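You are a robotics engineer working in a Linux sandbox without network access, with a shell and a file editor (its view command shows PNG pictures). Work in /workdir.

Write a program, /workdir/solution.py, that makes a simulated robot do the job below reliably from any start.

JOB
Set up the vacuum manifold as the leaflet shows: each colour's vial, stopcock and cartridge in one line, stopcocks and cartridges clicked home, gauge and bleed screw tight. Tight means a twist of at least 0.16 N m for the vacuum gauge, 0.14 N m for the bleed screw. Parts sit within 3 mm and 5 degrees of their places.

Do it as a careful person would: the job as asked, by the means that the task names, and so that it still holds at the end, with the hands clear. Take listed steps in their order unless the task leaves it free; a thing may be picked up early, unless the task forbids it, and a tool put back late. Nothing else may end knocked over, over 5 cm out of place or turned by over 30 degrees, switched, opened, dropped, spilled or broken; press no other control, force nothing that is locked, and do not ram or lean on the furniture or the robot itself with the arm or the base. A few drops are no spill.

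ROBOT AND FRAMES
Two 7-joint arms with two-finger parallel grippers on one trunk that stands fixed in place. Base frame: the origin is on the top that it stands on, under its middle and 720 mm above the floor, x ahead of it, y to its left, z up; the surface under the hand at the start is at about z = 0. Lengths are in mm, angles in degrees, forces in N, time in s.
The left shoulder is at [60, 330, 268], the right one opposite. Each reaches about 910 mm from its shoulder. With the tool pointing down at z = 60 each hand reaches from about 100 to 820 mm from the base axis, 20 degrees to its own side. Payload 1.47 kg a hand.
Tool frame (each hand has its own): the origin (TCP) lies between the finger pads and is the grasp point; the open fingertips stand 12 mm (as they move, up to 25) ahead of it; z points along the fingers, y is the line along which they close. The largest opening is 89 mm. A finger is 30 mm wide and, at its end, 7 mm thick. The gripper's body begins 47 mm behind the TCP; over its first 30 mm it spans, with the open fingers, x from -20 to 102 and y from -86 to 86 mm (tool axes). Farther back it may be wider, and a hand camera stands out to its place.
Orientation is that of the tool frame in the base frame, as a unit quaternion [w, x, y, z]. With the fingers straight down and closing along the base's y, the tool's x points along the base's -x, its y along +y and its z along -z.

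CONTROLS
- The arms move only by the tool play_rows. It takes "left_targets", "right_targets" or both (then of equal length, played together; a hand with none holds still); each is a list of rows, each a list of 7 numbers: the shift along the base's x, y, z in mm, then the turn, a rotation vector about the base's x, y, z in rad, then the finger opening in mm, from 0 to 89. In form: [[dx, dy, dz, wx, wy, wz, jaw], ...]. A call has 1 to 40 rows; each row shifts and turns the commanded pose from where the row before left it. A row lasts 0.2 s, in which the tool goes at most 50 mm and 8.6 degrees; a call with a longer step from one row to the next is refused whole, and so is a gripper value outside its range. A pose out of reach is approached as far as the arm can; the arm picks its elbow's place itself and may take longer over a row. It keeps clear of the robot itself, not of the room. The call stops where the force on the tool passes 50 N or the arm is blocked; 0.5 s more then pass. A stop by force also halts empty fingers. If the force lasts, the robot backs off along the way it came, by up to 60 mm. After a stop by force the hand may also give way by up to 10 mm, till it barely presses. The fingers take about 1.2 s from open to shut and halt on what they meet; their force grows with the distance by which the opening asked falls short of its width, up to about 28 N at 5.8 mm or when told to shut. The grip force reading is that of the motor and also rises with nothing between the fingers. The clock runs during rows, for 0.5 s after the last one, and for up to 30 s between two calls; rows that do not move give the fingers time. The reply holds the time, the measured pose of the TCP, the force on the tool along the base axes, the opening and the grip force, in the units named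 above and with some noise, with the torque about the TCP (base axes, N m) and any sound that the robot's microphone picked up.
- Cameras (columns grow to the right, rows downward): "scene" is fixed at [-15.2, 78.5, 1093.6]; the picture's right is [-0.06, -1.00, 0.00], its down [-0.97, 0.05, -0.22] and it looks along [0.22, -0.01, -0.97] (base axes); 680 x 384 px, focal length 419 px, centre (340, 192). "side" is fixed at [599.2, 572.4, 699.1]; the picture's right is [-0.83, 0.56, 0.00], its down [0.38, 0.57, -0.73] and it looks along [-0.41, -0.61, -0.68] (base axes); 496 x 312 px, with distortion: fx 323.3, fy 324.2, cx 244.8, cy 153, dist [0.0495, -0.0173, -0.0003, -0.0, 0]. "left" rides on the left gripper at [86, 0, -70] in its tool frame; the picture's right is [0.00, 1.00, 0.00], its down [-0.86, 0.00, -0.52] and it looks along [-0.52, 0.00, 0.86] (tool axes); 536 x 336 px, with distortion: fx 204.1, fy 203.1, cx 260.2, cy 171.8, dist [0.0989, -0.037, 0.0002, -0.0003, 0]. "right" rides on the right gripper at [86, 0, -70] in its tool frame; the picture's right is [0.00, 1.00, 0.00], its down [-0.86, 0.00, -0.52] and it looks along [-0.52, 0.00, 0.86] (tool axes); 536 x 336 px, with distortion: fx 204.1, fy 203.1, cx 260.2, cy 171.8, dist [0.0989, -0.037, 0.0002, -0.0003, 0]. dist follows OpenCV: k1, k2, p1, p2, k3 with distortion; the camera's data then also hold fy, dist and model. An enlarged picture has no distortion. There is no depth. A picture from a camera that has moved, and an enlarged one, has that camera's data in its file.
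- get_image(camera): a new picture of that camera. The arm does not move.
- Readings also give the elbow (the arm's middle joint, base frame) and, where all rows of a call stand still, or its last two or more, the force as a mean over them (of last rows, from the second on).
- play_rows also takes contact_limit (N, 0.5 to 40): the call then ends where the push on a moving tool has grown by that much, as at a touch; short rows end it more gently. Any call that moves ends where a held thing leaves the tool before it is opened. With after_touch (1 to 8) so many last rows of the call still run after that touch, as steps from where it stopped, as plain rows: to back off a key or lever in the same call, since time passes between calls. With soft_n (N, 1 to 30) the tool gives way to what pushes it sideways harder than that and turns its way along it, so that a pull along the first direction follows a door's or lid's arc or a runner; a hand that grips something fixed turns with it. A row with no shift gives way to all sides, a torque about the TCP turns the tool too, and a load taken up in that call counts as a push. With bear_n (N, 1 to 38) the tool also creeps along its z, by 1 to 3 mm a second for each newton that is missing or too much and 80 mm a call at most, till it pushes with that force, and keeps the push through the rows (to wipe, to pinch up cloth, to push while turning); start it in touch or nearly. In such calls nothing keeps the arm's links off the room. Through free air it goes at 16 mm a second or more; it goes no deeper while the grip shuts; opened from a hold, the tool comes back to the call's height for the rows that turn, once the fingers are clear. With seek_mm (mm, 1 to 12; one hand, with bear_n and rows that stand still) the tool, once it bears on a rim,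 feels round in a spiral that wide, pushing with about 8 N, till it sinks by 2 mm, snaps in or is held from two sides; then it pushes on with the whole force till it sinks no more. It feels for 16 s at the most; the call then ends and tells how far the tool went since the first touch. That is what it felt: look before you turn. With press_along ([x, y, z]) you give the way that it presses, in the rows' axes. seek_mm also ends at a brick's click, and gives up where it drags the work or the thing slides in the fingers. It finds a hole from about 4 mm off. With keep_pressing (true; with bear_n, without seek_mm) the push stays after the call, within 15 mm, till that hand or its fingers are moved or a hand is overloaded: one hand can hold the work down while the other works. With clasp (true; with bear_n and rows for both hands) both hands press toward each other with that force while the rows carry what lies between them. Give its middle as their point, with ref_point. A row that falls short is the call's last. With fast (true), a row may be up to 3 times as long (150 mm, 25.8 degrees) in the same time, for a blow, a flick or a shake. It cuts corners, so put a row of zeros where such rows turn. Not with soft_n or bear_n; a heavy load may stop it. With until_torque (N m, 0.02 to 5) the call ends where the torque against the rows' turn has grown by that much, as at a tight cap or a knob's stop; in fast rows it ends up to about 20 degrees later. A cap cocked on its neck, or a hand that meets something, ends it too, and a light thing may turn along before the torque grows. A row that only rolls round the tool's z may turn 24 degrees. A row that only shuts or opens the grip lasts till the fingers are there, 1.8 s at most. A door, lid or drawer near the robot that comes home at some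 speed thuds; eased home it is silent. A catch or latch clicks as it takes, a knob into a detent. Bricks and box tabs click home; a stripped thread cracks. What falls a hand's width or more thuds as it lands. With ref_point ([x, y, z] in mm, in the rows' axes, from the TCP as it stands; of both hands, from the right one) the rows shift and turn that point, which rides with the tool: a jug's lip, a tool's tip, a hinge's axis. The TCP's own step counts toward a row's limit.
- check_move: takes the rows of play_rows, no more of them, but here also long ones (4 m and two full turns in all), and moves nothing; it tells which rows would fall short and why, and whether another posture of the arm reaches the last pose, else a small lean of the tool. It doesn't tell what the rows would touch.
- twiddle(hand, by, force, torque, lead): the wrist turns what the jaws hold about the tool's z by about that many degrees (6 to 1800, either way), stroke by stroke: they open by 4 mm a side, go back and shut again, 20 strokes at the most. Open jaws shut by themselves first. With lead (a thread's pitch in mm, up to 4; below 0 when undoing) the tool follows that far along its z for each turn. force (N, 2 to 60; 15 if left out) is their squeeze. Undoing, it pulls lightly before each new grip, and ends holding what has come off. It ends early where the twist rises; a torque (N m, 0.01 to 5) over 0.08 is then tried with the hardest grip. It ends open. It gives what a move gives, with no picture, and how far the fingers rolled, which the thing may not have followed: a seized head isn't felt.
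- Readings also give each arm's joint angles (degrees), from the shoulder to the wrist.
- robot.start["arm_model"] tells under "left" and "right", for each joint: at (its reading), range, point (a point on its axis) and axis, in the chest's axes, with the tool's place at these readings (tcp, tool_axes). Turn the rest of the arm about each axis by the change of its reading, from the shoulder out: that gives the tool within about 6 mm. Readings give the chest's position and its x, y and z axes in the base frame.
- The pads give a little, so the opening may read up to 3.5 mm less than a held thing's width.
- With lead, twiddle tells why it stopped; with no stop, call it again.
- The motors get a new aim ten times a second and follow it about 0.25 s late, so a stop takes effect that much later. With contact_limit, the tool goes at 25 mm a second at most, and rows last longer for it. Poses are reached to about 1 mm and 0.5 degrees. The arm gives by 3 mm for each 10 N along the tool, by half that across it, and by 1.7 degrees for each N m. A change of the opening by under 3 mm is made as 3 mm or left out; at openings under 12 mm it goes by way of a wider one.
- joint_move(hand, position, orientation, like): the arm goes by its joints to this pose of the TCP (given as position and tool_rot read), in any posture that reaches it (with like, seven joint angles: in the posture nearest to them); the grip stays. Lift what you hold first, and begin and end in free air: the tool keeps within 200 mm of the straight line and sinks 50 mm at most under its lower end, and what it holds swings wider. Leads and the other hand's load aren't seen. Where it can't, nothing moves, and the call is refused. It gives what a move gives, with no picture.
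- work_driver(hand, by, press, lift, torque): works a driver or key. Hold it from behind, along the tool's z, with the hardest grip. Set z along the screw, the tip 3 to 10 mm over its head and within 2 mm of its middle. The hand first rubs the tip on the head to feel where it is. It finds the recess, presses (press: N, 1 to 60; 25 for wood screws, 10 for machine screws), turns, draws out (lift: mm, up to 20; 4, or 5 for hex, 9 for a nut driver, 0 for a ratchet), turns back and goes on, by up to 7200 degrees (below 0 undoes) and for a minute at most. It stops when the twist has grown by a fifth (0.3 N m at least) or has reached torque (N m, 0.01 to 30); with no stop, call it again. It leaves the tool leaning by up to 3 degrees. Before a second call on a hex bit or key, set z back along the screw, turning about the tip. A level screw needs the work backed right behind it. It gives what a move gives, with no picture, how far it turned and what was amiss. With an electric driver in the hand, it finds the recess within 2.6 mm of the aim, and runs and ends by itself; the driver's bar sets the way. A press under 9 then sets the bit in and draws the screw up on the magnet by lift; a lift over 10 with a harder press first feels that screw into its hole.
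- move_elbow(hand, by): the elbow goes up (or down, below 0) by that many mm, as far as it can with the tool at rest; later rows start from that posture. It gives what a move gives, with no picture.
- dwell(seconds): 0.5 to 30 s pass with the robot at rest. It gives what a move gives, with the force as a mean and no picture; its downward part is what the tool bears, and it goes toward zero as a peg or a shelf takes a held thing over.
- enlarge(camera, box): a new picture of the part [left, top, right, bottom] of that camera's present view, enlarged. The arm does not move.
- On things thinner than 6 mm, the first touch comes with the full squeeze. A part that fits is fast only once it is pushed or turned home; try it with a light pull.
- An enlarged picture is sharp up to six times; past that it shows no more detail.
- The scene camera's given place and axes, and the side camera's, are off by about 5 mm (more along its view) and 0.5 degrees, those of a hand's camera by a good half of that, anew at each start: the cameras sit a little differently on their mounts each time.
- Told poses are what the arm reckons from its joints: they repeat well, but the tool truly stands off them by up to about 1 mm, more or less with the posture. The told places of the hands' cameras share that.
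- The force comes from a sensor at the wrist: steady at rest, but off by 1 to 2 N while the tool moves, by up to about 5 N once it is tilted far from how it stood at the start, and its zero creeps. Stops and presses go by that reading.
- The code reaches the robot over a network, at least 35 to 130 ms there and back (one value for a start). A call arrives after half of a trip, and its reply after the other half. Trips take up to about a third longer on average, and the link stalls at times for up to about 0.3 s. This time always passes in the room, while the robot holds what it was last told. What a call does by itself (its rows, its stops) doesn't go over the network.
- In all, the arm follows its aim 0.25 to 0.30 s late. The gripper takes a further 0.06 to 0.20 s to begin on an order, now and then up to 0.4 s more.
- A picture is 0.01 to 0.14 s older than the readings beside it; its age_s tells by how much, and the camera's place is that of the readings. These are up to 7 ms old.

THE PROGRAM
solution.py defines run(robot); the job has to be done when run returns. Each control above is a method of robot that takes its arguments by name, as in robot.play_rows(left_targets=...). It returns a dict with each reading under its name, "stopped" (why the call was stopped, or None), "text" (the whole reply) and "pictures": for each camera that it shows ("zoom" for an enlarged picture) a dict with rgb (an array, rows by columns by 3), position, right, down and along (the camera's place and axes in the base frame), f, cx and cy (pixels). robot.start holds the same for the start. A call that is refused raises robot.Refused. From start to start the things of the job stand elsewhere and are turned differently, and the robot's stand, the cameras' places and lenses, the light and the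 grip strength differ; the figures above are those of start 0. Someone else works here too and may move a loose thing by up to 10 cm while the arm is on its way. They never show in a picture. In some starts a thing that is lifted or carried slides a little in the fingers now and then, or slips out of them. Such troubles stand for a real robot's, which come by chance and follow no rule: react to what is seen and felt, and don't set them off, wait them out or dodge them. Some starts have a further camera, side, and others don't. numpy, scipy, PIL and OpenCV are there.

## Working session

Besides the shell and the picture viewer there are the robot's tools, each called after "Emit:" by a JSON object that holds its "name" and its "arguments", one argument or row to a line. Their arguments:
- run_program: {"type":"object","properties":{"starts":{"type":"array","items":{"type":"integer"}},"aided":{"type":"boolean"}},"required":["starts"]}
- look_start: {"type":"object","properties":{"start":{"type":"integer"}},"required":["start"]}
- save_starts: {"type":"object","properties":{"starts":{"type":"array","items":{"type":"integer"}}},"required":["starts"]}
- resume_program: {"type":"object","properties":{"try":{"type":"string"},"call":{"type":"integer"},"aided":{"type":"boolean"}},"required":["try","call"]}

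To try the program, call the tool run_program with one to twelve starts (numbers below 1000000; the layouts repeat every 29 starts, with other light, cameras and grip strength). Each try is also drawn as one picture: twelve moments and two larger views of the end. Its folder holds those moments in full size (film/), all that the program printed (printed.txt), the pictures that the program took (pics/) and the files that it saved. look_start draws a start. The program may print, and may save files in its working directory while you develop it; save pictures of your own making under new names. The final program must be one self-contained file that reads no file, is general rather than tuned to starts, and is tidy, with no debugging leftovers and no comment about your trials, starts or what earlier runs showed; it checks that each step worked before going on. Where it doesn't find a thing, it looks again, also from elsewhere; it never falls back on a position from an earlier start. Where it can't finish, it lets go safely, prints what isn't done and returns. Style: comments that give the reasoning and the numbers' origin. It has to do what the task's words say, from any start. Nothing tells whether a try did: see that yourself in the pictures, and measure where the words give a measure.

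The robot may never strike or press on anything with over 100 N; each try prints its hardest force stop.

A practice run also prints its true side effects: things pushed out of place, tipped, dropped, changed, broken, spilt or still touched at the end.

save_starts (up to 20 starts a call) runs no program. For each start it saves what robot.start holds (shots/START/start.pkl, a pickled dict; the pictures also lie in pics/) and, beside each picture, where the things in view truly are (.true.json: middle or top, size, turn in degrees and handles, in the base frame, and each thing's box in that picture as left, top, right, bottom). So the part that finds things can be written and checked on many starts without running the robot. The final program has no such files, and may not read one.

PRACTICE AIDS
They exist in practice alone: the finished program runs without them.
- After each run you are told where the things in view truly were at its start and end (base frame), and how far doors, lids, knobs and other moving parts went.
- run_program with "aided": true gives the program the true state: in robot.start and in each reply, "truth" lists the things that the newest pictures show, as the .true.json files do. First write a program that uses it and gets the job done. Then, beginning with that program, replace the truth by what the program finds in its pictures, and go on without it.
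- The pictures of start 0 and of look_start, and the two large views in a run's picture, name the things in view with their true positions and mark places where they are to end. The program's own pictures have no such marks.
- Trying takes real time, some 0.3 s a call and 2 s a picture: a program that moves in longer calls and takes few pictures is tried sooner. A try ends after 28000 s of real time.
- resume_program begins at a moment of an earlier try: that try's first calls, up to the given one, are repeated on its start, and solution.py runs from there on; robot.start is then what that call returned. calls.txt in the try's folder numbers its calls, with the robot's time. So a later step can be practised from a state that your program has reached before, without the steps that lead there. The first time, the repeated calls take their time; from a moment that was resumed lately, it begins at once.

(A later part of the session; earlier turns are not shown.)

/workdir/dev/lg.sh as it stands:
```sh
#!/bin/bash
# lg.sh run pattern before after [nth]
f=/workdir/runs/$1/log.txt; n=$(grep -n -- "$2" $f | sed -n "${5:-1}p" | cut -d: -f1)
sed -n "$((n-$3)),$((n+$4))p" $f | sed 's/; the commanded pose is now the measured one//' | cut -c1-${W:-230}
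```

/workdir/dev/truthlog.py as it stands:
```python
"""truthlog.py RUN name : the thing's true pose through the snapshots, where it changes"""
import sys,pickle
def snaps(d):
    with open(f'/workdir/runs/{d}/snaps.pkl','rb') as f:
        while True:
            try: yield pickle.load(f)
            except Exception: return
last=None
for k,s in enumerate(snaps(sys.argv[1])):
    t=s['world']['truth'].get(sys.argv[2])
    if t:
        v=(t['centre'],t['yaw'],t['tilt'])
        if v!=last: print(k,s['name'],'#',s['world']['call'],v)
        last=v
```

```bash
cd /workdir && cat dev/src/06_plan.py
```

```text
# ---------------------------------------------------------------------------------------------
# Choosing grips and poses
# ---------------------------------------------------------------------------------------------

TORQUES = {"gauge": 0.22, "bleed": 0.20}    # N m: those asked for, and 0.06 for the sensor's error
ROOMY = 7                                   # how far each open finger stands off the part
LIFT = 28                                   # takes a part out of the deepest hole, the vials' 20 mm
PITCHES = (0, 6, -6, 12, -12, 20, -20, 30, -30, 42, -42, 55, -55)   # at 55 the hand nears the bench


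def hold(part, axes, tips):
    """What the fingers get with these axes and their tips' middle here, both in the part's frame.

    Gives the grip, the width, how long the line of contact is, and how far the pads' nearest and
    farthest edges lie from the part's top; None if they miss or would meet something wider first.
    Pads that close askew to the axis only have to cover the part's middle.
    """
    skin, askew = (part.skin - tips) @ axes, abs(axes[2, 1]) > 0.05
    heights = np.arange(0, part.length + 0.1, 0.5)
    line = (part.stem + heights[:, None] * Z - tips) @ axes
    inside = np.min([16 - np.abs(line[:, 0]), -line[:, 2], 32 + line[:, 2]], 0)     # of the pad's edges
    for start, end, width in [(part.spot - 1, part.spot + 1, 80)] if askew else part.grips:
        under = (np.abs(skin[:, :2]) < (15.5, width / 2 + 12)).all(1) & (skin[:, 2] < 0.5)
        stretch = (start <= heights) & (heights <= end)
        met = heights[stretch & (inside > 2)]
        if len(met) > 4 and under.any() and np.ptp(skin[under, 1]) < width + 1.5:
            low, high = skin[under, 1].min(), skin[under, 1].max()
            tool = frame(tips + axes @ (0, (low + high) / 2, -finger_reach(high - low)), axes)
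            cover = min(2 * inside[stretch].min(), 16 - np.abs(line[stretch, 0]).max())
            return SimpleNamespace(
                grip=inverse(tool), width=high - low, contact=cover if askew else np.ptp(met),
                depth=part.length - heights[inside > 2][0] + 2, bare=part.length - part.skin[under, 2].max())
    return None


def top_hold(part, roll, depth):
    return hold(part, pointing_down(roll), part.stem + (part.length - depth) * Z)


def hands_apart(relative, giver_width, taker_width):
    """How far the taker's open hand, at this pose in the giver's frame, stays from the giver's
    hand, shut or open; and the same should the part lie 3 degrees otherwise."""
    shape, points = hand_shape(taker_width + 2 * ROOMY)
    points, gaps, levers = place(relative, points), [], []
    for other, skin in (hand_shape(giver_width), hand_shape(giver_width + 2 * ROOMY)):
        gaps += [other.distance(points), shape.distance(place(inverse(relative), skin))]
        levers += [norm(points - 20 * Z), norm(skin - 20 * Z)]
    gaps = np.concatenate(gaps)
    return gaps.min(), (gaps - 0.05 * np.concatenate(levers)).min()


class Planner:
    """Works out how to pick a part up, pass it over, set it in or lay it aside."""

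    def __init__(self, scout):
        self.scout, self.room, self.arms = scout, scout.room, scout.arms
        self.failures = []      # part, arm and tool pose of each attempt that went wrong
        self.poor_grips = []    # part and grip, each time that one had to be laid aside
        self.known = {}         # slow answers, which hold till something is moved

    def once(self, key, work):
            self.known[key] = work()

    def postures(self, arm, way):
        """The postures down a way that leads out; ways within about 12 mm share them."""
        key = tuple(np.round(np.r_[way[0][:3, :2].ravel() * 20, way[0][:3, 3] / 12, way[-1][2, 3] / 12]))
        return self.once((arm, key), lambda: arm.postures(way[::-1]))

    def clearance(self, tool, points, part):
        return self.room.distance(place(tool, points), (part,), 20).min()

    def way_out(self, tool, points, part, step):
        """Poses from the tool's out to free air, by this step and then up; and their clearance."""
        way = [tool, shifted(tool, step)]
        gaps = [self.clearance(shifted(tool, step * k), points, part)
                for k in np.linspace(0, 1, int(norm(step) / 14) + 2)]
        for rise in range(18, 150, 18):
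            if gaps[-1] > 14 or min(gaps) < 0 or (rise > 75 and gaps[-1] > 8):
                break
            way.append(shifted(way[1], rise * Z))
            gaps.append(self.clearance(way[-1], points, part))
        return way[:2] + way[-1:], min(gaps)

    def distrust(self, part, arm, tool):
        """A cost for trying again what has gone wrong before."""
        return sum(1.5 for p, a, t in self.failures if p is part and a is arm
                   and norm(t[:3, 3] - tool[:3, 3]) < 40 and angle(t[:3, :3].T, tool[:3, :3].T).max() < 20)

    @staticmethod
    def slant_limit(part):
        """How far aslant a part may be held to set it in; a screw needs no more than a light push."""
        return 43 if part.kind in TORQUES else 31

    def seating(self, arm, part, grip, width):
        """How the arm sets the part in with this grip, or None."""
        # A stopcock's lever has to face the hand's camera, or it could not be aimed.
        if angle(grip[:3, 2], -Z) > self.slant_limit(part) or (part.kind == "stopcock" and grip[0, 0] < 0.6):
            return None
        rise = max(part.seat + part.mouth, 92) - part.seat + 20       # over its hole and the tank's rim
        # Round parts get their turn from the hand: count it from the line along which that closes.
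        start = np.degrees(np.arctan2(grip[1, 0], grip[1, 1])) if len(part.spins) > 1 else 0

        def option(spin, margin):
            yield 0.2 * (ROOMY - margin)
            tool = self.scout.seat(part, spin) @ inverse(grip)
            # Best with the fingers closing along the tank or across it, as they then have most room.
            yield abs((self.scout.tank.pose[:3, :3].T @ tool[:3, 1])[:2].prod()) + self.distrust(part, arm, tool)
            way, gap = self.way_out(tool, hand_shape(width + 2 * margin)[1], part, rise * Z)
            if gap < 1.2:
                return None
            yield 0.4 * (6 - gap)
            q = self.postures(arm, way)
            if q is None:
                return None
            yield arm.strain(q[-1]) - 0.3
            return SimpleNamespace(spin=spin, way=way, posture=q[0], margin=max(margin, 1.8))

        # Beside the gauge the fingers have just the room to come off the part.
        return cheapest(option(start + spin, margin) for spin in part.spins for margin in (ROOMY, 0))

    def meeting(self, giver, part, grip, width):
        """Where and how the other hand takes the part over by its top, or None."""
        taker, keyed = giver.other, part.kind == "stopcock"

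        def option(roll, depth):
            # With under 8 mm between the pads, a firm push may tip the part over.
            yield 0.15 * (part.head - depth) + 0.3 * max(8 - depth, 0) + 0.4 * (keyed and roll != 180)
            held = self.once((part, roll, depth), lambda: top_hold(part, roll, depth))
            relative = grip @ inverse(held.grip)
            # The cameras see the part best, and are least in the way, from opposite sides.
            yield 0.4 * (1 - relative[2, 0])
            gap, worst = hands_apart(relative, width, held.width)
            if gap < 1.8:
                return None
            yield 0.25 * (0.8 - worst)
            seating = self.once((taker, part, depth, keyed * roll), lambda: self.seating(taker, part, held.grip, held.width))
            if seating is None:
                return None
            yield 0.5 * (seating.cost - 0.5)
            return list(self.venues(giver, part, grip, hand_shape(width + 2 * ROOMY)[1], held, relative))

        rolls = (180, 165, 195) if keyed else range(0, 360, 30)     # the pads have to miss the lever
        return cheapest((option(roll, depth) for roll in rolls for depth in range(part.head, 5, -2)), 25000)

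    def venues(self, giver, part, grip, points, held, relative):
        """Options for the two hands to meet: in a V, each from its own side, low over the bench."""
        taker, taking = giver.other, hand_shape(held.width + 2 * ROOMY)[1]
        # The V in the giver's frame: z is its middle, and x leads from the giver to the taker.
        vee = frame(place(grip, part.shape.middle), axes_along(-Z - relative[:3, 2] + 1e-3 * X, Z - relative[:3, 2]))

        def by_spot(spot):
            # What slips out should fall on the bench, and not far.
            over_tank = self.scout.tank.distance(np.array([*spot[:2], 50])) < 50
            yield abs(spot[0] - 330) / 200 + abs(spot[1]) / 400 + (spot[2] - 170) / 200 + 0.6 * over_tank
            return [by_turns(spot, *turns) for turns in itertools.product((0, 30, -30), (0, 30, -30), (0, 20, -20))
                    if np.count_nonzero(turns) < 3]

        def by_turns(spot, lean, yaw, tip):
            yield (abs(lean) + abs(yaw) + 1.5 * abs(tip)) / 60
            tool = frame(spot, turn(Z, yaw - 90 * giver.side) @ turn(X, lean) @ turn(Y, tip)) @ inverse(vee)
            goal = tool @ relative
            before, after = goal @ frame(-110 * Z), tool @ frame(-80 * Z)
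            for pose, hand in ((tool, points), (goal, taking), (before, taking), (after, points)):
                if self.clearance(pose, hand[::3], part) < 20 or place(pose, hand)[:, 2].min() < 60:
                    return None
            yield self.distrust(part, giver, tool)
            ours = self.postures(giver, [after, tool])
            theirs = ours and taker.postures([before, goal], ours[0])
            if not theirs:
                return None
            yield 0.6 * (giver.strain(ours[0]) + taker.strain(theirs[1]) - 1.6)
            yield (20 - min(giver.link_clearance(np.array(ours)).min(), taker.link_clearance(np.array(theirs)).min())) / 10
            return SimpleNamespace(held=held, postures=(ours[0], theirs[0]), tool=tool)

        return map(by_spot, itertools.product((330, 400, 260), range(-200, 201, 100), (170, 240, 320)))

    @staticmethod
    def taking(giver, held):
        """The other hand's pose for the part as it now sits in the giver's; or None. Where the
        hands would touch, it takes less of the part, or comes a few degrees askew."""
        exact, pivot = giver.grip @ inverse(held.grip), frame(20 * Z)
        ways = itertools.product(range(int(held.depth) - 4), (0, 2, -2, 4, -4, 6, -6), (0, 6, -6))
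        for back, tilt, roll in sorted(ways, key=lambda w: w[0] + abs(w[1]) / 2 + abs(w[2]) / 5):
            relative = exact @ pivot @ frame(-back * Z, turn(X, tilt) @ turn(Z, roll)) @ inverse(pivot)
            if hands_apart(relative, giver.gap, held.width)[0] > 1.5:
                note('  taking', back, tilt, roll)  # DEV
                return giver.pose @ relative
        return None

    def picking(self, part, aside=False):
        """The best way to pick the part up where it lies, with what has to follow; or None."""
        pose, axis = part.pose, part.pose[:3, 2]
        standing, floor = abs(axis[2]) > 0.95, max(place(pose, part.skin)[:, 2].min(), 0)
        plain = top_hold(part, 180, part.head)
        setters = [] if aside else [arm for arm in self.arms if part.kind == "lid"
                                    or self.seating(arm, part, plain.grip, plain.width)]

        def by_direction(key, closing):
            if abs(closing[2]) > 0.44:      # beyond 26 degrees the lower finger can't get round the part
                return None
            ahead = turn(closing, key[1]) @ unit(closing * closing[2] - Z)
            yield (angle(ahead, -Z) / 28) ** 2 + 3 * abs(closing[2])
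            axes, slant = np.stack([np.cross(closing, ahead), closing, ahead], 1), angle(ahead, -axis)
            along = abs(closing @ axis)
            # A part that is held askew may twist in the fingers, the more so the less square it is.
            uses = [("lay aside", 8 + 4 * along * np.sqrt(1.001 - along ** 2), self.arms)]
            if along < 0.05 and slant < self.slant_limit(part):
                uses.append(("set in", slant / 20, setters))
            if along < 0.05 and slant > 60:
                # Over a short part the other hand comes close, so keep the body and the camera from it.
                cramped = (max(90 - slant, 0) / 5 + 0.3 * (axes[:, 0] @ axis > 0)) * (part.length < 40)
                uses.append(("pass", 1.5 + cramped, [arm.other for arm in setters]))
            return [by_use(key, axes, margin, *use) for use in uses if use[2] for margin in (ROOMY, 3.5)]

        def by_use(key, axes, margin, use, cost, arms):
            yield cost + 0.2 * (ROOMY - margin)
            # The pads' middle is tried along the axis or, where they close askew, across the part.
            if abs(axes[:, 1] @ axis) < 0.05:
                width, span = part.grips[-1][2], part.length / 2 + 14
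                anchors = place(pose, part.stem + (part.length / 2 + np.arange(-1, 1, 0.05)[:, None] * span) * Z)
            else:
                width = part.length
                anchors = place(pose, part.spot * Z) + np.arange(-14, 15, 2)[:, None] * unit(np.cross(axes[:, 1], Z))
            # The pads reach up to 10 mm past the axis, and stay 1.2 mm over what the part rests on.
            sag = 15 * abs(axes[2, 0]) + (width / 2 + margin + 7) * abs(axes[2, 1])
            past = np.minimum((anchors[:, 2:] - floor - 1.2 - sag) / -axes[2, 2], 10)
            return [by_place((*key, k), axes, margin, use, arms, tips)
                    for k, tips in enumerate(anchors + past * axes[:, 2])]

        def by_place(key, axes, margin, use, arms, tips):
            held = hold(part, pose[:3, :3].T @ axes, place(inverse(pose), tips))
            if held is None or (use == "pass" and held.bare < 8):
                return None
            yield 0.15 * (10 - held.contact)
            yield sum(p is part and angle(g[:3, 2], held.grip[:3, 2]) < 5 and norm((g - held.grip)[:3, 3]) < 6
                      for p, g in self.poor_grips)
            if use == "set in" or standing and axis[2] > 0:
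                yield 0.1 * abs(held.depth - part.head)
            else:       # near its middle, and with room over its top for the other hand
                yield 0.02 * abs(part.length - held.bare - held.depth)
                yield 0.3 * (part.head + 2.5 - held.bare) * (use == "pass")
            tool, opening = pose @ inverse(held.grip), min(held.width + 2 * margin, 88)
            hand, points = hand_shape(opening)
            if self.clearance(tool, points, part) < 0.8 or hand.distance(place(held.grip, part.skin[::3])).min() < 1:
                return None
            way, gap = self.way_out(tool, points, part, -65 * axes[:, 2])
            gap = min(gap, self.clearance(shifted(tool, LIFT * Z * standing), points, part))
            if gap < 0.8:
                return None
            yield 0.4 * (6 - gap) + 1.0 * (gap < 2)
            sight = np.linspace(part.middle, place(way[1], CAMERA_PLACE), 20)[2:]
            yield 0.6 * (self.room.distance(sight, (part,)).min() < 3)
            plan = dict(use=use, grip=held.grip, width=held.width, opening=opening, way=way)
            return [by_arm(key, SimpleNamespace(arm=arm, **plan)) for arm in arms]

        def by_arm(key, plan):
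            arm = plan.arm
            yield self.distrust(part, arm, plan.way[0]) + (arm.side * pose[1, 3] < 0) * min(abs(pose[1, 3]) / 500, 0.2)
            q = self.postures(arm, plan.way)
            if q is None:
                return None
            plan.posture = q[0]
            yield arm.strain(q[-1]) - 0.5
            if plan.use != "lay aside":
                work = self.seating if plan.use == "set in" else self.meeting
                alike = key[1:] if standing and len(part.spins) > 1 else key     # round parts have no heading
                sequel = self.once((arm, part, plan.use, alike), lambda: work(arm, part, plan.grip, plan.width))
                if sequel is None:
                    return None
                yield 0.5 * (sequel.cost - 2)
            return plan

        if standing:
            rolls = {"lid": (90, 270), "stopcock": range(0, 360, 90)}.get(part.kind, range(0, 360, 15))
            closings = [turn(axis, roll) @ pose[:3, 0] for roll in rolls]
        else:
            # Across the axis. Where a wall leaves no room for that: end to end or, if stubby, any way.
            across = unit(np.cross(axis, Z))
            closings = [turn(axis, roll) @ across for roll in range(0, 360, 9)] + [axis, -axis]
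            closings += [turn(Z, yaw) @ across for yaw in range(0, 360, 15) if yaw % 90 and part.length < 40]
        return cheapest(by_direction((k, pitch), closing) for k, closing in enumerate(closings) for pitch in PITCHES)

    def raking(self, part):
        """How the shut fingers can push the part out of a place too tight for a grip; or None.

        They come up behind it, alongside whatever is in the way, and then push the way their
        back faces. The hand leans ahead, like a hoe, or to one side, to stay off the obstacle.
        """
        (hand, points), skin = hand_shape(0), place(part.pose, part.skin[::7])
        ends = place(part.pose, np.outer((0.5, 0.2, 0.8) if part.length > 40 else 0.55, part.length * Z)) * (1, 1, 0)

        def by_push(aim, ahead):
            # The part has to have a free way, to where there is more room, and best goes straight.
            path = self.room.distance(aim + 8 * Z + np.outer(range(0, 71, 7), ahead), (part,), 60)
            if path.min() < min(path[0] - 1, 12):
                return None
            yield (60 - path[-1]) / 12 + abs(np.cross(ahead, aim - ends[0])[2]) / 12
            return [by_hand(aim, ahead, *choice) for choice in itertools.product(
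                (0, 20, 35, -20), (0, 12, -12, 24, -24), (1, -1), (0.5, 0.25, 0.75, 0.08, 0.92))]

        def by_hand(aim, ahead, lean, tilt, flip, along):
            yield (abs(lean) + 2 * abs(tilt)) / 40 + 2 * abs(along - 0.5)
            sideways = np.cross(Z, ahead)
            axes = turn(sideways, lean) @ turn(ahead, tilt) @ axes_along(-Z, flip * sideways)
            # Only the stretch of the fingertips' edge that is under 6 mm high gets a hold.
            edge = np.outer(np.arange(-15, 15.1), axes[:, 0]) + finger_reach(0) * axes[:, 2] + 7 * ahead
            edge = edge[edge[:, 2] < edge[:, 2].min() + 4.5]
            touch = frame((aim - edge[int(along * len(edge))]) * (1, 1, 0) + (1.5 - (points @ axes[2]).min()) * Z, axes)
            sweep = [touch, shifted(touch, 55 * ahead)]
            if any(self.clearance(shifted(touch, k * ahead), points, part) < 1.5 for k in (0, 55, 18, 36)):
                return None
            return [by_start(sweep, ahead, slant) for slant in (0, 25, -25)]

        def by_start(sweep, ahead, slant):
            yield abs(slant) / 60
            for back in range(8, 70, 6):
                start = shifted(sweep[0], -back * turn(Z, slant) @ ahead)
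                if self.clearance(start, points, part) < 1.5:
                    return None
                if hand.distance(place(inverse(start), skin)).min() > 3:
                    break
            way, gap = self.way_out(start, points, part, -65 * start[:3, 2])
            if gap < 1.5:
                return None
            yield 0.4 * (6 - gap)
            return [by_arm(SimpleNamespace(arm=arm, way=way, sweep=sweep)) for arm in self.arms]

        def by_arm(plan):
            yield self.distrust(part, plan.arm, plan.way[0])
            q = self.postures(plan.arm, plan.way)
            if q is None or plan.arm.posture(plan.sweep[1], q[-1]) is None:
                return None
            plan.posture = q[0]
            yield plan.arm.strain(q[-1]) - 0.5
            return plan

        if skin[:, 2].min() < 3:        # on the bench itself, not in a holder
            return cheapest(by_push(aim, turn(Z, heading) @ X) for aim in ends for heading in range(0, 360, 15))
        return None

    def staging(self, arm):
        """Where the arm can lay its load down: on a clear patch that both hands reach. Or None."""
        part, points = arm.load, hand_shape(min(arm.gap + 2 * ROOMY, 89))[1]
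        skin = place(arm.grip, part.skin[::3])
        # Lean the tool so that the part comes as near to a rest as it can.
        lean = min(range(-55, 56), key=lambda k: abs(k) / 20 + min(
            abs(angle(pointing_down(0, k) @ arm.grip[:3, 2], Z) - angle(axes[:, 2], Z))
            for axes, height in part.rests if height >= 0))

        def by_spot(spot):
            yield norm(spot - (320, 0, 0)) / 250 + (110 - self.room.distance(spot[None], (part,), 110)[0]) / 25
            yield (220 - min(a.base.distance(spot) for a in self.arms)) / 50      # the arms are cramped there
            return [by_yaw(spot, yaw) for yaw in range(0, 360, 45)]

        def by_yaw(spot, yaw):
            axes = pointing_down(yaw, lean)
            lowest = min((skin @ axes[2]).min(), (points @ axes[2]).min() - 1)
            tool = frame((spot - axes @ skin.mean(0)) * (1, 1, 0) - lowest * Z, axes)
            way, gap = self.way_out(tool, np.r_[points, skin], part, 60 * Z)
            if gap < 6:
                return None
            yield 0.1 * (20 - gap) + self.distrust(part, arm, tool)
            q = self.postures(arm, way)
            if q is None:
                return None
            yield arm.strain(q[-1]) - 0.5 + 0.1 * np.abs(q[0] - arm.joints).max()
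            return SimpleNamespace(way=way, posture=q[0], spare=place(tool, points)[:, 2].min() - 1)

        spots = np.array(list(itertools.product(range(160, 521, 30), range(-300, 301, 30), [8])), float)
        return cheapest(map(by_spot, spots))
```

```bash
cd /workdir && sed -n '664,705p' runs/033_start180/log.txt | sed 's/; the commanded pose is now the measured one//' | cut -c1-260; echo; sed -n '440,462p' runs/033_start180/log.txt | cut -c1-240
```

```text
  fit_at blue cartridge 0.81 [[267.7, -152.2, 6.4] z[-0.945, 0.325, 0.044] x[-0.32, -0.94, 0.12]] 0.78 [[267.9, -152.0, 7.2] z[-0.945, 0.325, 0.047] x[-0.33, -0.95, -0.0]]
locate blue cartridge 0.81 [[267.9, -152.0, 7.2] z[-0.945, 0.325, 0.047] x[-0.33, -0.95, -0.0]] rivals [] pic #483 err [-0.8, -0.1, -0.1] tilt 87/87 yaw -19.0
@122 track
track fittings holder 0.3 [[319.3, -294.8, -0.0] z[-0.0, 0.0, 1.0] x[1.0, -0.0, 0.0]] moved 2.48 pic #483 err [-0.7, 0.2, -0.0] tilt 0/0 yaw -90.0
@123 picking took 3.0
PICK red stopcock right pass cost 6.3 tool [[195.9, -170.5, 29.6] z[-0.063, 0.143, -0.988] x[-0.92, -0.4, -0.0]] w 15.55 22.55 grip [[-1.4, -1.3, 23.2] z[1.0, 0.0, 0.0] x[-0.0, 0.87, 0.48]] pic #483 err [-0.8, -0.2, -0.4] tilt 90/90 yaw -66.0
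   . 960.4 #484 r play_  [292.4, -232.6, 170.0] F [-0.1, -0.5, -0.2] gap 22.1 
   . 963.5 #485 r joint {'dq': 0.6} [440.5, -121.3, 272.1] F [0.3, -0.7, -0.3] gap 22.1 
REFUSED right [7.0, -33.0, 16.0, 157.0, -75.0, 4.0, -44.0] [-6.0, -23.0, 31.0, 151.0, -154.0, -53.0, -18.0] [198.66, -180.35, 153.85] [-0.06, 0.14, -0.99] other [58.0, -11.0, 7.0, 100.0, 1.0, 90.0, -70.0]
   . 965.2 #487 r joint {'dq': 0.3} [329.6, -67.3, 202.7] F [-0.1, -0.4, -0.3] gap 22.1 
REFUSED right [0.0, -28.0, 24.0, 154.0, -115.0, -24.0, -31.0] [-6.0, -23.0, 31.0, 151.0, -154.0, -53.0, -18.0] [198.66, -180.35, 153.85] [-0.06, 0.14, -0.99] other [58.0, -11.0, 7.0, 100.0, 1.0, 90.0, -70.0]
   . 968.2 #490 r play_  [198.4, -180.7, 154.3] F [0.2, -0.7, -0.3] gap 22.1 
   . 969.3 #491 r joint {'dq': 0.3} [198.9, -180.0, 94.0] F [0.2, -0.6, -0.1] gap 22.1 
   . 970.3 #493 r play_  [199.5, -180.0, 94.3] F [-0.1, -0.7, -0.2] gap 22.1 
@124 track
track red stopcock 0.88 [[195.3, -169.3, 6.5] z[-0.92, -0.393, -0.0] x[-0.37, 0.86, -0.34]] moved 1.73 pic #494 err [-1.7, -1.6, -0.4] tilt 90/90 yaw -66.0
   . 971.3 #495 r play_  [197.8, -180.2, 83.6] F [0.1, -0.6, -0.3] gap 22.1 
   . 975.6 #496 r play_ {'contact_limit': 4} [195.2, -171.4, 29.7] F [0.0, -0.6, -0.2] gap 22.1 
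   . 977.0 #497 r play_  [195.1, -171.4, 29.6] F [0.0, -0.5, -0.2] gap 12.9 
   . 978.6 #498 r play_  [194.7, -171.6, 85.5] F [-0.2, -0.7, -0.6] gap 12.9 
@125 seating took 0.0
@126 meeting took 0.4
PASS red stopcock right [[327.6, 173.4, 177.9] z[0.0, 0.708, -0.707] x[0.0, 0.71, 0.71]] cost 2.08 grip [[0.0, 0.0, 45.5] z[0.0, 0.0, -1.0] x[1.0, -0.0, 0.0]]
   . 980.0 #499 l play_  [229.9, 709.8, 399.9] F [0.4, 0.2, 0.1] gap 26.9 
REFUSED right [-9.0, -12.0, 38.0, 155.0, -152.0, -37.0, -17.0] [-6.0, -22.0, 33.0, 151.0, -153.0, -51.0, -16.0] [195.0, -171.61, 145.49] [-0.06, 0.14, -0.99] other [58.0, -11.0, 7.0, 100.0, 1.0, 90.0, -70.0]
   . 983.6 #502 r play_  [195.7, -171.6, 146.0] F [-0.2, -0.6, -0.3] gap 12.9 
REFUSED right [-1.0, -20.0, 30.0, 151.0, -155.0, -50.0, -13.0] [21.0, -6.0, 24.0, 139.0, -39.0, -16.0, -56.0] [395.84, 125.86, 312.45] [0.5, 0.7, -0.51] other [58.0, -11.0, 7.0, 100.0, 1.0, 90.0, -70.0]
   . 985.8 #504 r joint {'dq': 2.9} [270.6, 61.7, 239.1] F [0.0, -0.4, -0.2] gap 12.9 
REFUSED right [13.0, -13.0, 24.0, 145.0, -97.0, -32.0, -34.0] [21.0, -6.0, 24.0, 139.0, -39.0, -16.0, -56.0] [395.84, 125.86, 312.45] [0.5, 0.7, -0.51] other [58.0, -11.0, 7.0, 100.0, 1.0, 90.0, -70.0]
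   . 987.3 #506 r joint {'dq': 2.8} [334.5, 113.2, 290.8] F [0.0, -0.5, -0.2] gap 12.9 
   . 988.7 #507 r joint {'dq': 2.6} [396.0, 126.0, 312.3] F [0.4, -0.1, 0.6] gap 12.9 
   . 992.0 #508 r joint {'dq': 18.0} [384.0, 139.1, 200.5] F [-2.0, 0.8, -2.6] gap 0.0 ['heard: thud', 'stopped (right hand): the held thing left the tool']
SETBACK the right arm was stopped on its way: stopped (right hand): the held thing left the tool
   . 992.9 #509 r play_  [386.5, 138.1, 202.0] F [-0.3, -0.4, 0.1] gap 0.0 ['heard: thud']
DROPPED red stopcock [[386.5, 138.1, 202.0] z[0.141, 0.643, -0.752] x[-0.18, 0.76, 0.62]]
   . 995.5 #510 r dwell {'seconds': 2} [386.5, 138.1, 202.0] F [-0.2, -0.4, 0.2] gap 0.0 
   . 997.9 #511 r joint {'dq': 6.8} [386.7, 138.5, 342.8] F [0.3, -0.1, 0.2] gap 0.0 
   . 999.5 #512 r joint {'dq': 1.0} [567.5, -338.6, 367.5] F [-0.2, -0.5, 0.1] gap 0.0 
   . 1002.0 #513 r joint {'dq': 0.2} [230.6, -709.9, 398.8] F [0.1, -0.5, -0.2] gap 0.0 
   . 1005.2 #514 l joint {'dq': 4.0} [518.1, 154.7, 178.4] F [0.6, 0.2, 0.1] gap 26.9 
   . 1008.0 #516 l joint {'dq': 0.5} [367.5, 197.2, 163.9] F [0.5, 0.3, 0.2] gap 26.9 
@127 locate

track fittings holder 0.32 [[320.2, -296.2, -0.0] z[0.0, 0.0, 1.0] x[1.0, 0.0, -0.0]] moved 1.52 pic #316 err [0.2, -1.2, -0.0] tilt 0/0 yaw -90.0
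@77 picking took 5.1
PICK yellow stopcock right lay aside cost 8.39 tool [[292.8, -438.4, 29.3] z[-0.155, -0.138, -0.978] x[-0.73, -0.65, 0.21]] w 18.1 32.1 grip [[-16.4, -2.6, 19.8] z[0.978, 0.0, 0.208] x[-0.07, 0.94, 0.33]] pic #316 err [0.2, -1.0, -0.4] tilt
   . 702.2 #317 r play_  [354.9, -331.5, 169.9] F [0.2, -0.3, -0.1] gap 32.3 
   . 705.5 #318 r joint {'dq': 1.2} [327.6, -470.0, 130.0] F [0.1, -0.1, -0.2] gap 32.3 
   . 706.5 #319 r joint {'dq': 2.4} [303.2, -429.2, 93.3] F [0.2, -0.4, -0.2] gap 32.3 
   . 707.5 #321 r play_  [302.1, -429.5, 92.1] F [0.0, -0.3, 0.0] gap 32.3 
@78 track
track yellow stopcock 0.9 [[302.7, -432.6, 6.5] z[-0.758, -0.652, 0.0] x[-0.61, 0.71, -0.34]] moved 0.84 pic #322 err [-0.7, -1.0, -0.4] tilt 90/90 yaw -48.0
   . 708.5 #323 r play_  [301.1, -431.2, 83.4] F [0.1, -0.3, 0.2] gap 32.3 
   . 712.8 #324 r play_ {'contact_limit': 4} [291.8, -437.5, 29.2] F [0.1, -0.4, -0.2] gap 32.3 
   . 714.3 #325 r play_  [292.1, -438.5, 29.1] F [0.2, -0.5, 0.1] gap 18.0 
   . 715.9 #326 r play_  [292.3, -438.0, 85.7] F [0.0, -0.6, -0.3] gap 18.0 
@79 staging took 0.3
ASIDE yellow stopcock right [[160.6, 26.7, 29.1] z[0.0, 0.208, -0.978] x[0.0, 0.98, 0.21]]
   . 718.1 #327 l joint {'dq': 1.1} [466.4, 400.2, 289.5] F [0.6, 0.3, -0.2] gap 59.2 
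   . 720.6 #328 l joint {'dq': 2.0} [230.8, 709.2, 400.0] F [0.7, 0.1, -0.3] gap 59.2 
   . 722.4 #329 r joint {'dq': 2.7} [317.7, -479.7, 122.5] F [0.0, -0.2, 0.0] gap 18.0 
   . 724.3 #330 r joint {'dq': 116.5} [386.6, -348.9, 142.3] F [0.1, -2.3, 0.6] gap 0.0 ['heard: thud', 'stopped (right hand): the held thing left the tool; the commanded pose is now the measured one']
SETBACK the right arm was stopped on its way: stopped (right hand): the held thing left the tool; the commanded pose is now the measured one
   . 725.1 #331 r play_  [386.6, -350.2, 141.2] F [0.1, -0.5, 0.0] gap 0.0 
DROPPED yellow stopcock [[386.6, -350.2, 141.2] z[0.026, -0.205, -0.978] x[0.13, -0.97, 0.21]]
   . 727.8 #332 r dwell {'seconds': 2} [386.5, -350.2, 141.1] F [0.2, -0.4, -0.1] gap 0.0 
```

```bash
cd /workdir && for r in runs/033_start196 runs/033_start202 runs/033_start220; do echo == $r; n=$(grep -n DROPPED $r/log.txt | head -1 | cut -d: -f1); p=$(grep -n "^PICK" $r/log.txt | awk -F: -v n=$n '$1<n{l=$1} END{print l}'); sed -n "${p},$((n+1))p" $r/log.txt | sed 's/; the commanded pose is now the measured one//' | grep -v "^@" | cut -c1-250 | tail -32; done; grep -c DROPPED runs/0[23]*/log.txt | grep -v ":0"
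```

```text
== runs/033_start196
PICK red cartridge right pass cost 1.72 tool [[181.9, 124.8, 26.7] z[-0.0, -0.0, -1.0] x[0.46, 0.89, 0.0]] w 16.1 30.1 grip [[-36.5, 0.0, 19.5] z[0.999, -0.0, -0.047] x[-0.0, -1.0, -0.0]] pic #738 err [0.0, -0.0, -0.1] tilt 87/87 yaw -117.0
   . 1357.8 #739 r play_  [229.4, -709.9, 399.8] F [0.7, 0.2, 0.2] gap 29.0 
   . 1359.2 #740 l joint {'dq': 0.7} [234.7, 95.6, 257.7] F [-0.6, 0.4, 0.5] gap 34.6 
   . 1361.1 #741 l joint {'dq': 0.8} [414.5, 373.3, 336.9] F [-0.4, 0.6, 0.9] gap 34.6 
   . 1363.1 #742 l joint {'dq': 0.7} [229.5, 710.7, 400.4] F [0.1, 0.1, 0.9] gap 34.6 
   . 1366.6 #743 r joint {'dq': 1.8} [484.8, -294.2, 316.0] F [0.8, -0.1, 0.2] gap 29.0 
   . 1369.4 #744 r joint {'dq': 1.6} [168.7, 72.4, 231.8] F [0.7, -0.1, 0.1] gap 29.0 
   . 1371.4 #745 r joint {'dq': 3.4} [181.5, 124.2, 91.3] F [0.7, 0.1, 0.2] gap 29.0 
   . 1372.3 #747 r play_  [182.1, 125.1, 92.4] F [0.5, 0.2, 0.2] gap 29.0 
track red cartridge 0.81 [[165.5, 93.8, 7.2] z[0.456, 0.889, 0.047] x[-0.89, 0.46, 0.0]] moved 1.46 pic #748 err [0.2, 1.4, -0.1] tilt 87/87 yaw -117.0
   . 1373.3 #749 r play_  [182.4, 126.2, 81.6] F [0.8, 0.0, 0.3] gap 29.0 
   . 1377.5 #750 r play_ {'contact_limit': 4} [182.1, 126.4, 27.2] F [0.8, 0.1, 0.3] gap 29.0 
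   . 1379.0 #751 r play_  [182.0, 126.3, 27.1] F [0.7, 0.0, 0.3] gap 15.5 
   . 1380.4 #752 r play_  [182.4, 125.9, 82.2] F [0.7, 0.0, 0.0] gap 15.5 
PASS red cartridge right [[330.1, -212.7, 183.0] z[-0.0, 0.691, -0.722] x[-0.0, 0.72, 0.69]] cost 0.5 grip [[0.0, 0.0, 83.5] z[0.0, 0.0, -1.0] x[-0.0, -1.0, 0.0]]
   . 1381.4 #753 l play_  [230.4, 710.6, 400.3] F [-0.3, 0.6, 0.7] gap 34.6 
   . 1383.3 #754 r joint {'dq': 4.0} [168.2, 72.8, 224.4] F [0.5, 0.1, 0.1] gap 15.5 
   . 1386.8 #755 r joint {'dq': 0.9} [330.1, -211.0, 183.4] F [0.7, 0.1, -0.2] gap 0.0 ['stopped (right hand): the held thing left the tool']
SETBACK the right arm was stopped on its way: stopped (right hand): the held thing left the tool
   . 1387.6 #756 r play_  [330.0, -210.9, 183.4] F [0.9, 0.2, -0.3] gap 0.0 
DROPPED red cartridge [[330.0, -210.9, 183.4] z[0.005, 0.686, -0.728] x[-0.0, 0.73, 0.69]]
   . 1390.2 #757 r dwell {'seconds': 2} [330.0, -210.9, 183.4] F [0.9, 0.2, -0.1] gap 0.0 
== runs/033_start202
PICK vacuum gauge right set in cost 2.65 tool [[173.5, -215.3, 47.2] z[-0.442, -0.234, -0.866] x[0.77, 0.4, -0.5]] w 39.79 53.79 grip [[17.4, 0.0, 44.5] z[-0.5, 0.0, -0.866] x[0.75, 0.5, -0.43]] pic #244 err [0.1, 0.3, -0.8] tilt 0/0 yaw -81.0
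   . 477.5 #245 r play_  [129.5, -130.0, 158.5] F [-1.6, 0.5, 1.3] gap 54.0 
   . 481.6 #246 r joint {'dq': 0.4} [227.2, -241.7, 140.4] F [-2.2, 1.2, 1.8] gap 54.0 
   . 482.6 #247 r joint {'dq': 0.2} [202.2, -200.0, 103.1] F [-1.9, 1.2, 2.0] gap 54.0 
   . 483.6 #249 r play_  [201.9, -200.2, 104.1] F [-2.3, 0.9, 1.9] gap 54.0 
track vacuum gauge 0.74 [[166.2, -219.1, -0.0] z[0.0, 0.0, 1.0] x[1.0, -0.04, -0.0]] moved 0.98 pic #250 err [-0.8, -0.1, -0.8] tilt 0/0 yaw -81.0
   . 484.5 #251 r play_  [197.2, -203.3, 94.8] F [-2.1, 1.0, 2.0] gap 54.0 
   . 488.8 #252 r play_ {'contact_limit': 4} [172.7, -215.3, 47.5] F [-2.3, 1.1, 1.9] gap 54.0 
   . 490.7 #253 r play_  [173.1, -215.0, 47.7] F [-2.4, 1.3, 2.2] gap 39.9 
   . 492.4 #254 r play_  [172.5, -215.2, 103.7] F [-2.2, 0.9, 1.5] gap 0.0 ['stopped in row 4 (right hand): the held thing left the tool']
SETBACK the right hand was stopped: stopped in row 4 (right hand): the held thing left the tool
   . 493.2 #255 r play_  [172.4, -215.2, 103.6] F [-2.2, 1.1, 1.8] gap 0.0 
DROPPED vacuum gauge [[172.4, -215.2, 103.6] z[-0.441, -0.235, -0.866] x[0.77, 0.4, -0.5]]
   . 495.9 #256 r dwell {'seconds': 2} [172.4, -215.2, 103.6] F [-2.2, 1.1, 1.7] gap 0.0 
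== runs/033_start220
PICK red cartridge right pass cost 1.53 tool [[341.1, -229.5, 26.7] z[0.0, 0.0, -1.0] x[0.01, -1.0, 0.0]] w 16.1 30.1 grip [[-36.5, -0.0, 19.5] z[0.999, -0.0, -0.047] x[0.0, -1.0, 0.0]] pic #837 err [0.1, 0.3, -0.1] tilt 87/88 yaw 10.0
   . 1421.5 #838 r play_  [365.9, -187.5, 160.6] F [0.0, 0.2, 0.6] gap 30.1 
   . 1425.3 #839 r joint {'dq': 1.4} [366.0, -271.6, 128.6] F [0.0, 0.6, 0.5] gap 30.1 
   . 1426.3 #840 r joint {'dq': 0.4} [341.2, -229.8, 91.5] F [0.1, 0.5, 0.5] gap 30.1 
   . 1427.2 #842 r play_  [341.1, -229.8, 91.4] F [0.1, 0.5, 0.4] gap 30.1 
track red cartridge 0.87 [[340.5, -194.3, 7.2] z[0.011, -0.999, 0.047] x[1.0, 0.01, -0.0]] moved 1.21 pic #843 err [-0.1, -0.9, -0.1] tilt 87/88 yaw 10.0
   . 1428.2 #844 r play_  [340.5, -230.5, 82.2] F [0.0, 0.7, 0.6] gap 30.1 
   . 1432.4 #845 r play_ {'contact_limit': 4} [341.0, -230.9, 26.1] F [-0.1, 0.4, 0.7] gap 30.1 
   . 1433.8 #846 r play_  [341.1, -230.9, 26.1] F [0.0, 0.6, 0.9] gap 15.4 
   . 1435.4 #847 r play_  [341.2, -230.7, 82.9] F [0.1, 0.6, 0.5] gap 14.7 
PASS red cartridge right [[330.0, -111.9, 182.4] z[-0.0, 0.692, -0.722] x[-0.0, 0.72, 0.69]] cost 0.25 grip [[0.0, 0.0, 83.5] z[0.0, 0.0, -1.0] x[-0.0, -1.0, 0.0]]
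   . 1437.8 #848 l play_  [230.5, 710.1, 399.6] F [0.2, -0.3, 0.4] gap 34.9 
   . 1439.2 #849 r joint {'dq': 0.5} [341.8, -230.7, 143.8] F [0.0, 0.4, 0.6] gap 14.7 
   . 1444.3 #850 r joint {'dq': 0.7} [329.8, -112.2, 183.0] F [-0.2, 0.4, 0.3] gap 15.4 
   . 1446.8 #851 l joint {'dq': 0.2} [487.4, 351.6, 342.0] F [0.6, -0.2, 0.9] gap 34.9 
   . 1449.2 #852 l joint {'dq': 2.0} [329.6, 7.8, 283.3] F [0.5, 0.0, 0.7] gap 34.9 
fit_grip red cartridge 2 0.45 tip,top moved [[-0.63, -0.11, 37.68], [-9.68, 0.08, 5.57]] grip [[-37.3, -0.2, 56.5] z[0.875, 0.003, -0.484] x[0.0, -1.0, -0.0]] pic #854 err [-0.6, 1.7, 3.2] tilt 17/11 yaw -106.0
   . 1451.3 #855 l play_  [330.1, 8.0, 283.4] F [0.5, 0.1, 0.9] gap 34.9 
   . 1452.1 #856 l play_  [329.3, 8.5, 283.7] F [0.4, 0.1, 0.8] gap 34.9 
SETBACK the other hand can't get at the red cartridge
   . 1452.9 #857 r play_  [329.7, -112.3, 182.8] F [-0.3, 0.4, 0.2] gap 15.4 
ASIDE red cartridge right [[349.1, -249.1, 41.3] z[-0.31, 0.31, -0.899] x[0.64, -0.64, -0.44]]
   . 1455.7 #858 r joint {'dq': 0.9} [345.0, -99.6, 242.0] F [-0.3, 0.6, 0.2] gap 15.4 
   . 1459.3 #859 r joint {'dq': 1.2} [373.4, -289.8, 137.5] F [-0.1, 0.6, 0.5] gap 0.0 ['heard: thud', 'stopped (right hand): the held thing left the tool']
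SETBACK the right arm was stopped on its way: stopped (right hand): the held thing left the tool
   . 1460.1 #860 r play_  [373.3, -289.6, 137.6] F [-0.1, 0.6, 0.6] gap 0.0 
DROPPED red cartridge [[373.3, -289.6, 137.6] z[-0.314, 0.301, -0.9] x[0.65, -0.62, -0.43]]
   . 1462.7 #861 r dwell {'seconds': 2} [373.4, -289.6, 137.6] F [-0.1, 0.6, 0.6] gap 0.0 
runs/021_start102/log.txt:2
runs/029_start147/log.txt:1
runs/029_start151/log.txt:2
runs/033_start180/log.txt:2
runs/033_start196/log.txt:1
runs/033_start202/log.txt:1
runs/033_start220/log.txt:1
```

View /workdir/runs/033_start180/film.png

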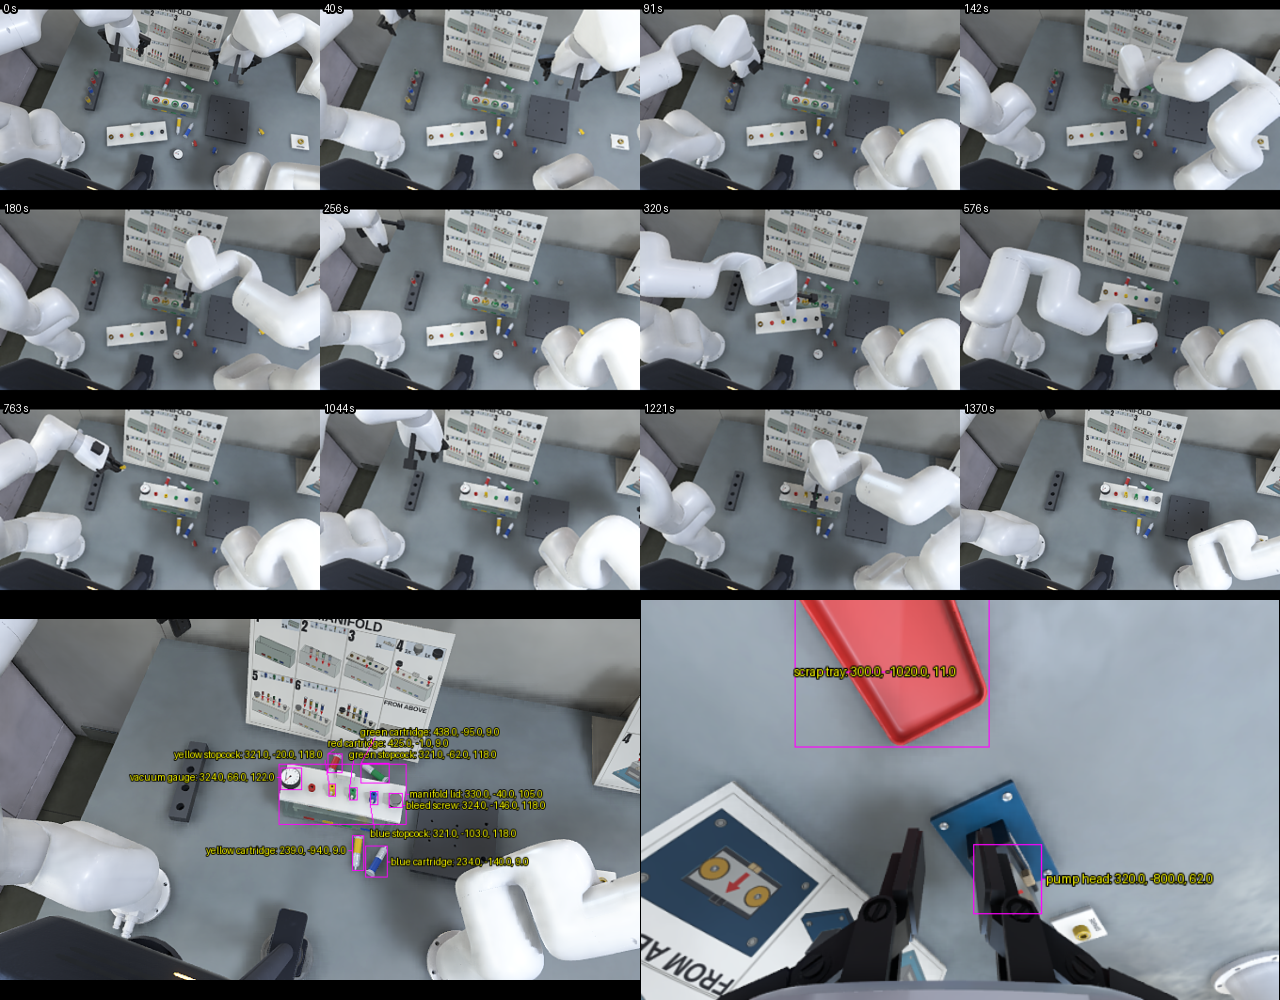

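```bash
cd /workdir && timeout 100 python dev/truthlog.py 033_start196 "red stopcock" | tail -12 | cut -c1-200; W=220 dev/lg.sh 033_start196 "^SET red stopcock" 0 30 | grep -v "^@"
```

```text
0 find_line # 30 ([442.0, 108.0, 6.0], 94.0, 90)
101 fit_grip # 407 ([330.0, -99.0, 170.0], -69.0, 45)
106 sight_manifold # 422 ([323.0, 173.0, 144.0], -88.0, 1)
108 fit_grip # 423 ([322.0, 173.0, 144.0], -88.0, 1)
110 fit_lever # 430 ([321.0, 172.0, 119.0], -77.0, 1)
111 fit_lever # 432 ([321.0, 172.0, 119.0], -86.0, 1)
112 locate # 446 ([321.0, 172.0, 118.0], -84.0, 0)
149 locate # 577 ([321.0, 173.0, 118.0], -84.0, 0)
SET red stopcock right [[322.6, 173.5, 147.1] z[0.005, 0.0, -1.0] x[-1.0, -0.0, -0.01]] cost 2.7
   . 879.8 #419 r joint {'dq': 4.8} [322.5, 173.7, 192.4] F [0.4, -0.1, 0.2] gap 12.9 
   . 880.7 #421 r play_  [322.5, 173.7, 174.2] F [0.4, -0.3, 0.4] gap 12.9 
track manifold lid 0.72 [[329.2, 110.3, 86.0] z[-0.0, 0.0, 1.0] x[0.0, -1.0, 0.0]] moved 0.32 pic #422 err [-0.8, 0.3, 4.0] tilt 0/0 yaw -90.0
fit_grip red stopcock 1 0.65 tip,top moved [[0.07, -0.06, 0.27], [0.53, -0.04, 0.27]] grip [[-0.4, -0.1, 43.4] z[0.011, 0.001, -1.0] x[1.0, 0.01, 0.01]] pic #423 err [-1.6, 0.7, 0.9] tilt 1/1 yaw -88.0
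   . 882.1 #424 r play_  [323.1, 172.9, 174.1] F [0.2, 0.0, 0.2] gap 12.9 
   . 883.2 #425 r dwell {'seconds': 0.5} [323.4, 172.8, 174.0] F [0.5, -0.3, 0.3] gap 12.9 
   . 885.4 #426 r play_ {'contact_limit': 4} [323.6, 173.4, 157.9] F [0.3, -0.2, 0.4] gap 12.9 
   . 886.2 #427 r play_  [323.7, 173.5, 158.3] F [0.2, -0.1, 0.3] gap 12.9 
   . 888.8 #428 r play_ {'bear_n': 5, 'soft_n': 2} [324.0, 174.2, 155.0] F [0.5, -0.6, 4.6] gap 12.9 
  light stopcock [0.8, 0.99, 7.59]
   . 895.8 #429 r play_ {'bear_n': 9, 'seek_mm': 4} [321.5, 172.3, 148.1] F [-0.1, -0.2, 1.7] gap 12.9 ['the right tool went since the first touch: [-2.7, -2.1, -6.8]', 'stopped in row 10 (right hand): it sank and bears 
  seek stopcock [-1.62, -0.65, 0.69]
  lever 9.67
   . 897.0 #431 r play_  [321.3, 172.6, 148.2] F [0.6, 0.0, 0.6] gap 12.9 
  lever 0.32
   . 899.8 #433 r play_ {'bear_n': 22, 'soft_n': 7.333333333333333} [322.1, 173.9, 145.7] F [-2.3, -6.0, 22.0] gap 12.5 ['heard: snap']
  firm stopcock [-0.38, 1.3, -1.32]
   . 900.6 #434 r play_  [321.5, 173.1, 145.7] F [-0.5, 0.0, 12.5] gap 12.5 
   . 901.4 #435 r play_  [321.5, 173.1, 145.7] F [0.6, 1.8, 9.2] gap 12.5 
   . 902.2 #436 r play_  [321.3, 173.0, 145.7] F [1.9, 2.6, 6.1] gap 12.5 
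   . 903.7 #437 r play_  [321.1, 172.8, 145.4] F [0.4, 0.0, 0.0] gap 15.5 
   . 905.0 #438 r play_  [320.9, 171.2, 182.8] F [0.6, -0.2, -0.2] gap 15.5 
HOME red stopcock pic #439 err [-0.4, 1.3, 0.2] tilt 0/0 yaw -84.0
   . 907.5 #440 r joint {'dq': 0.2} [564.2, -342.3, 302.8] F [0.3, -0.2, -0.1] gap 15.5 
```

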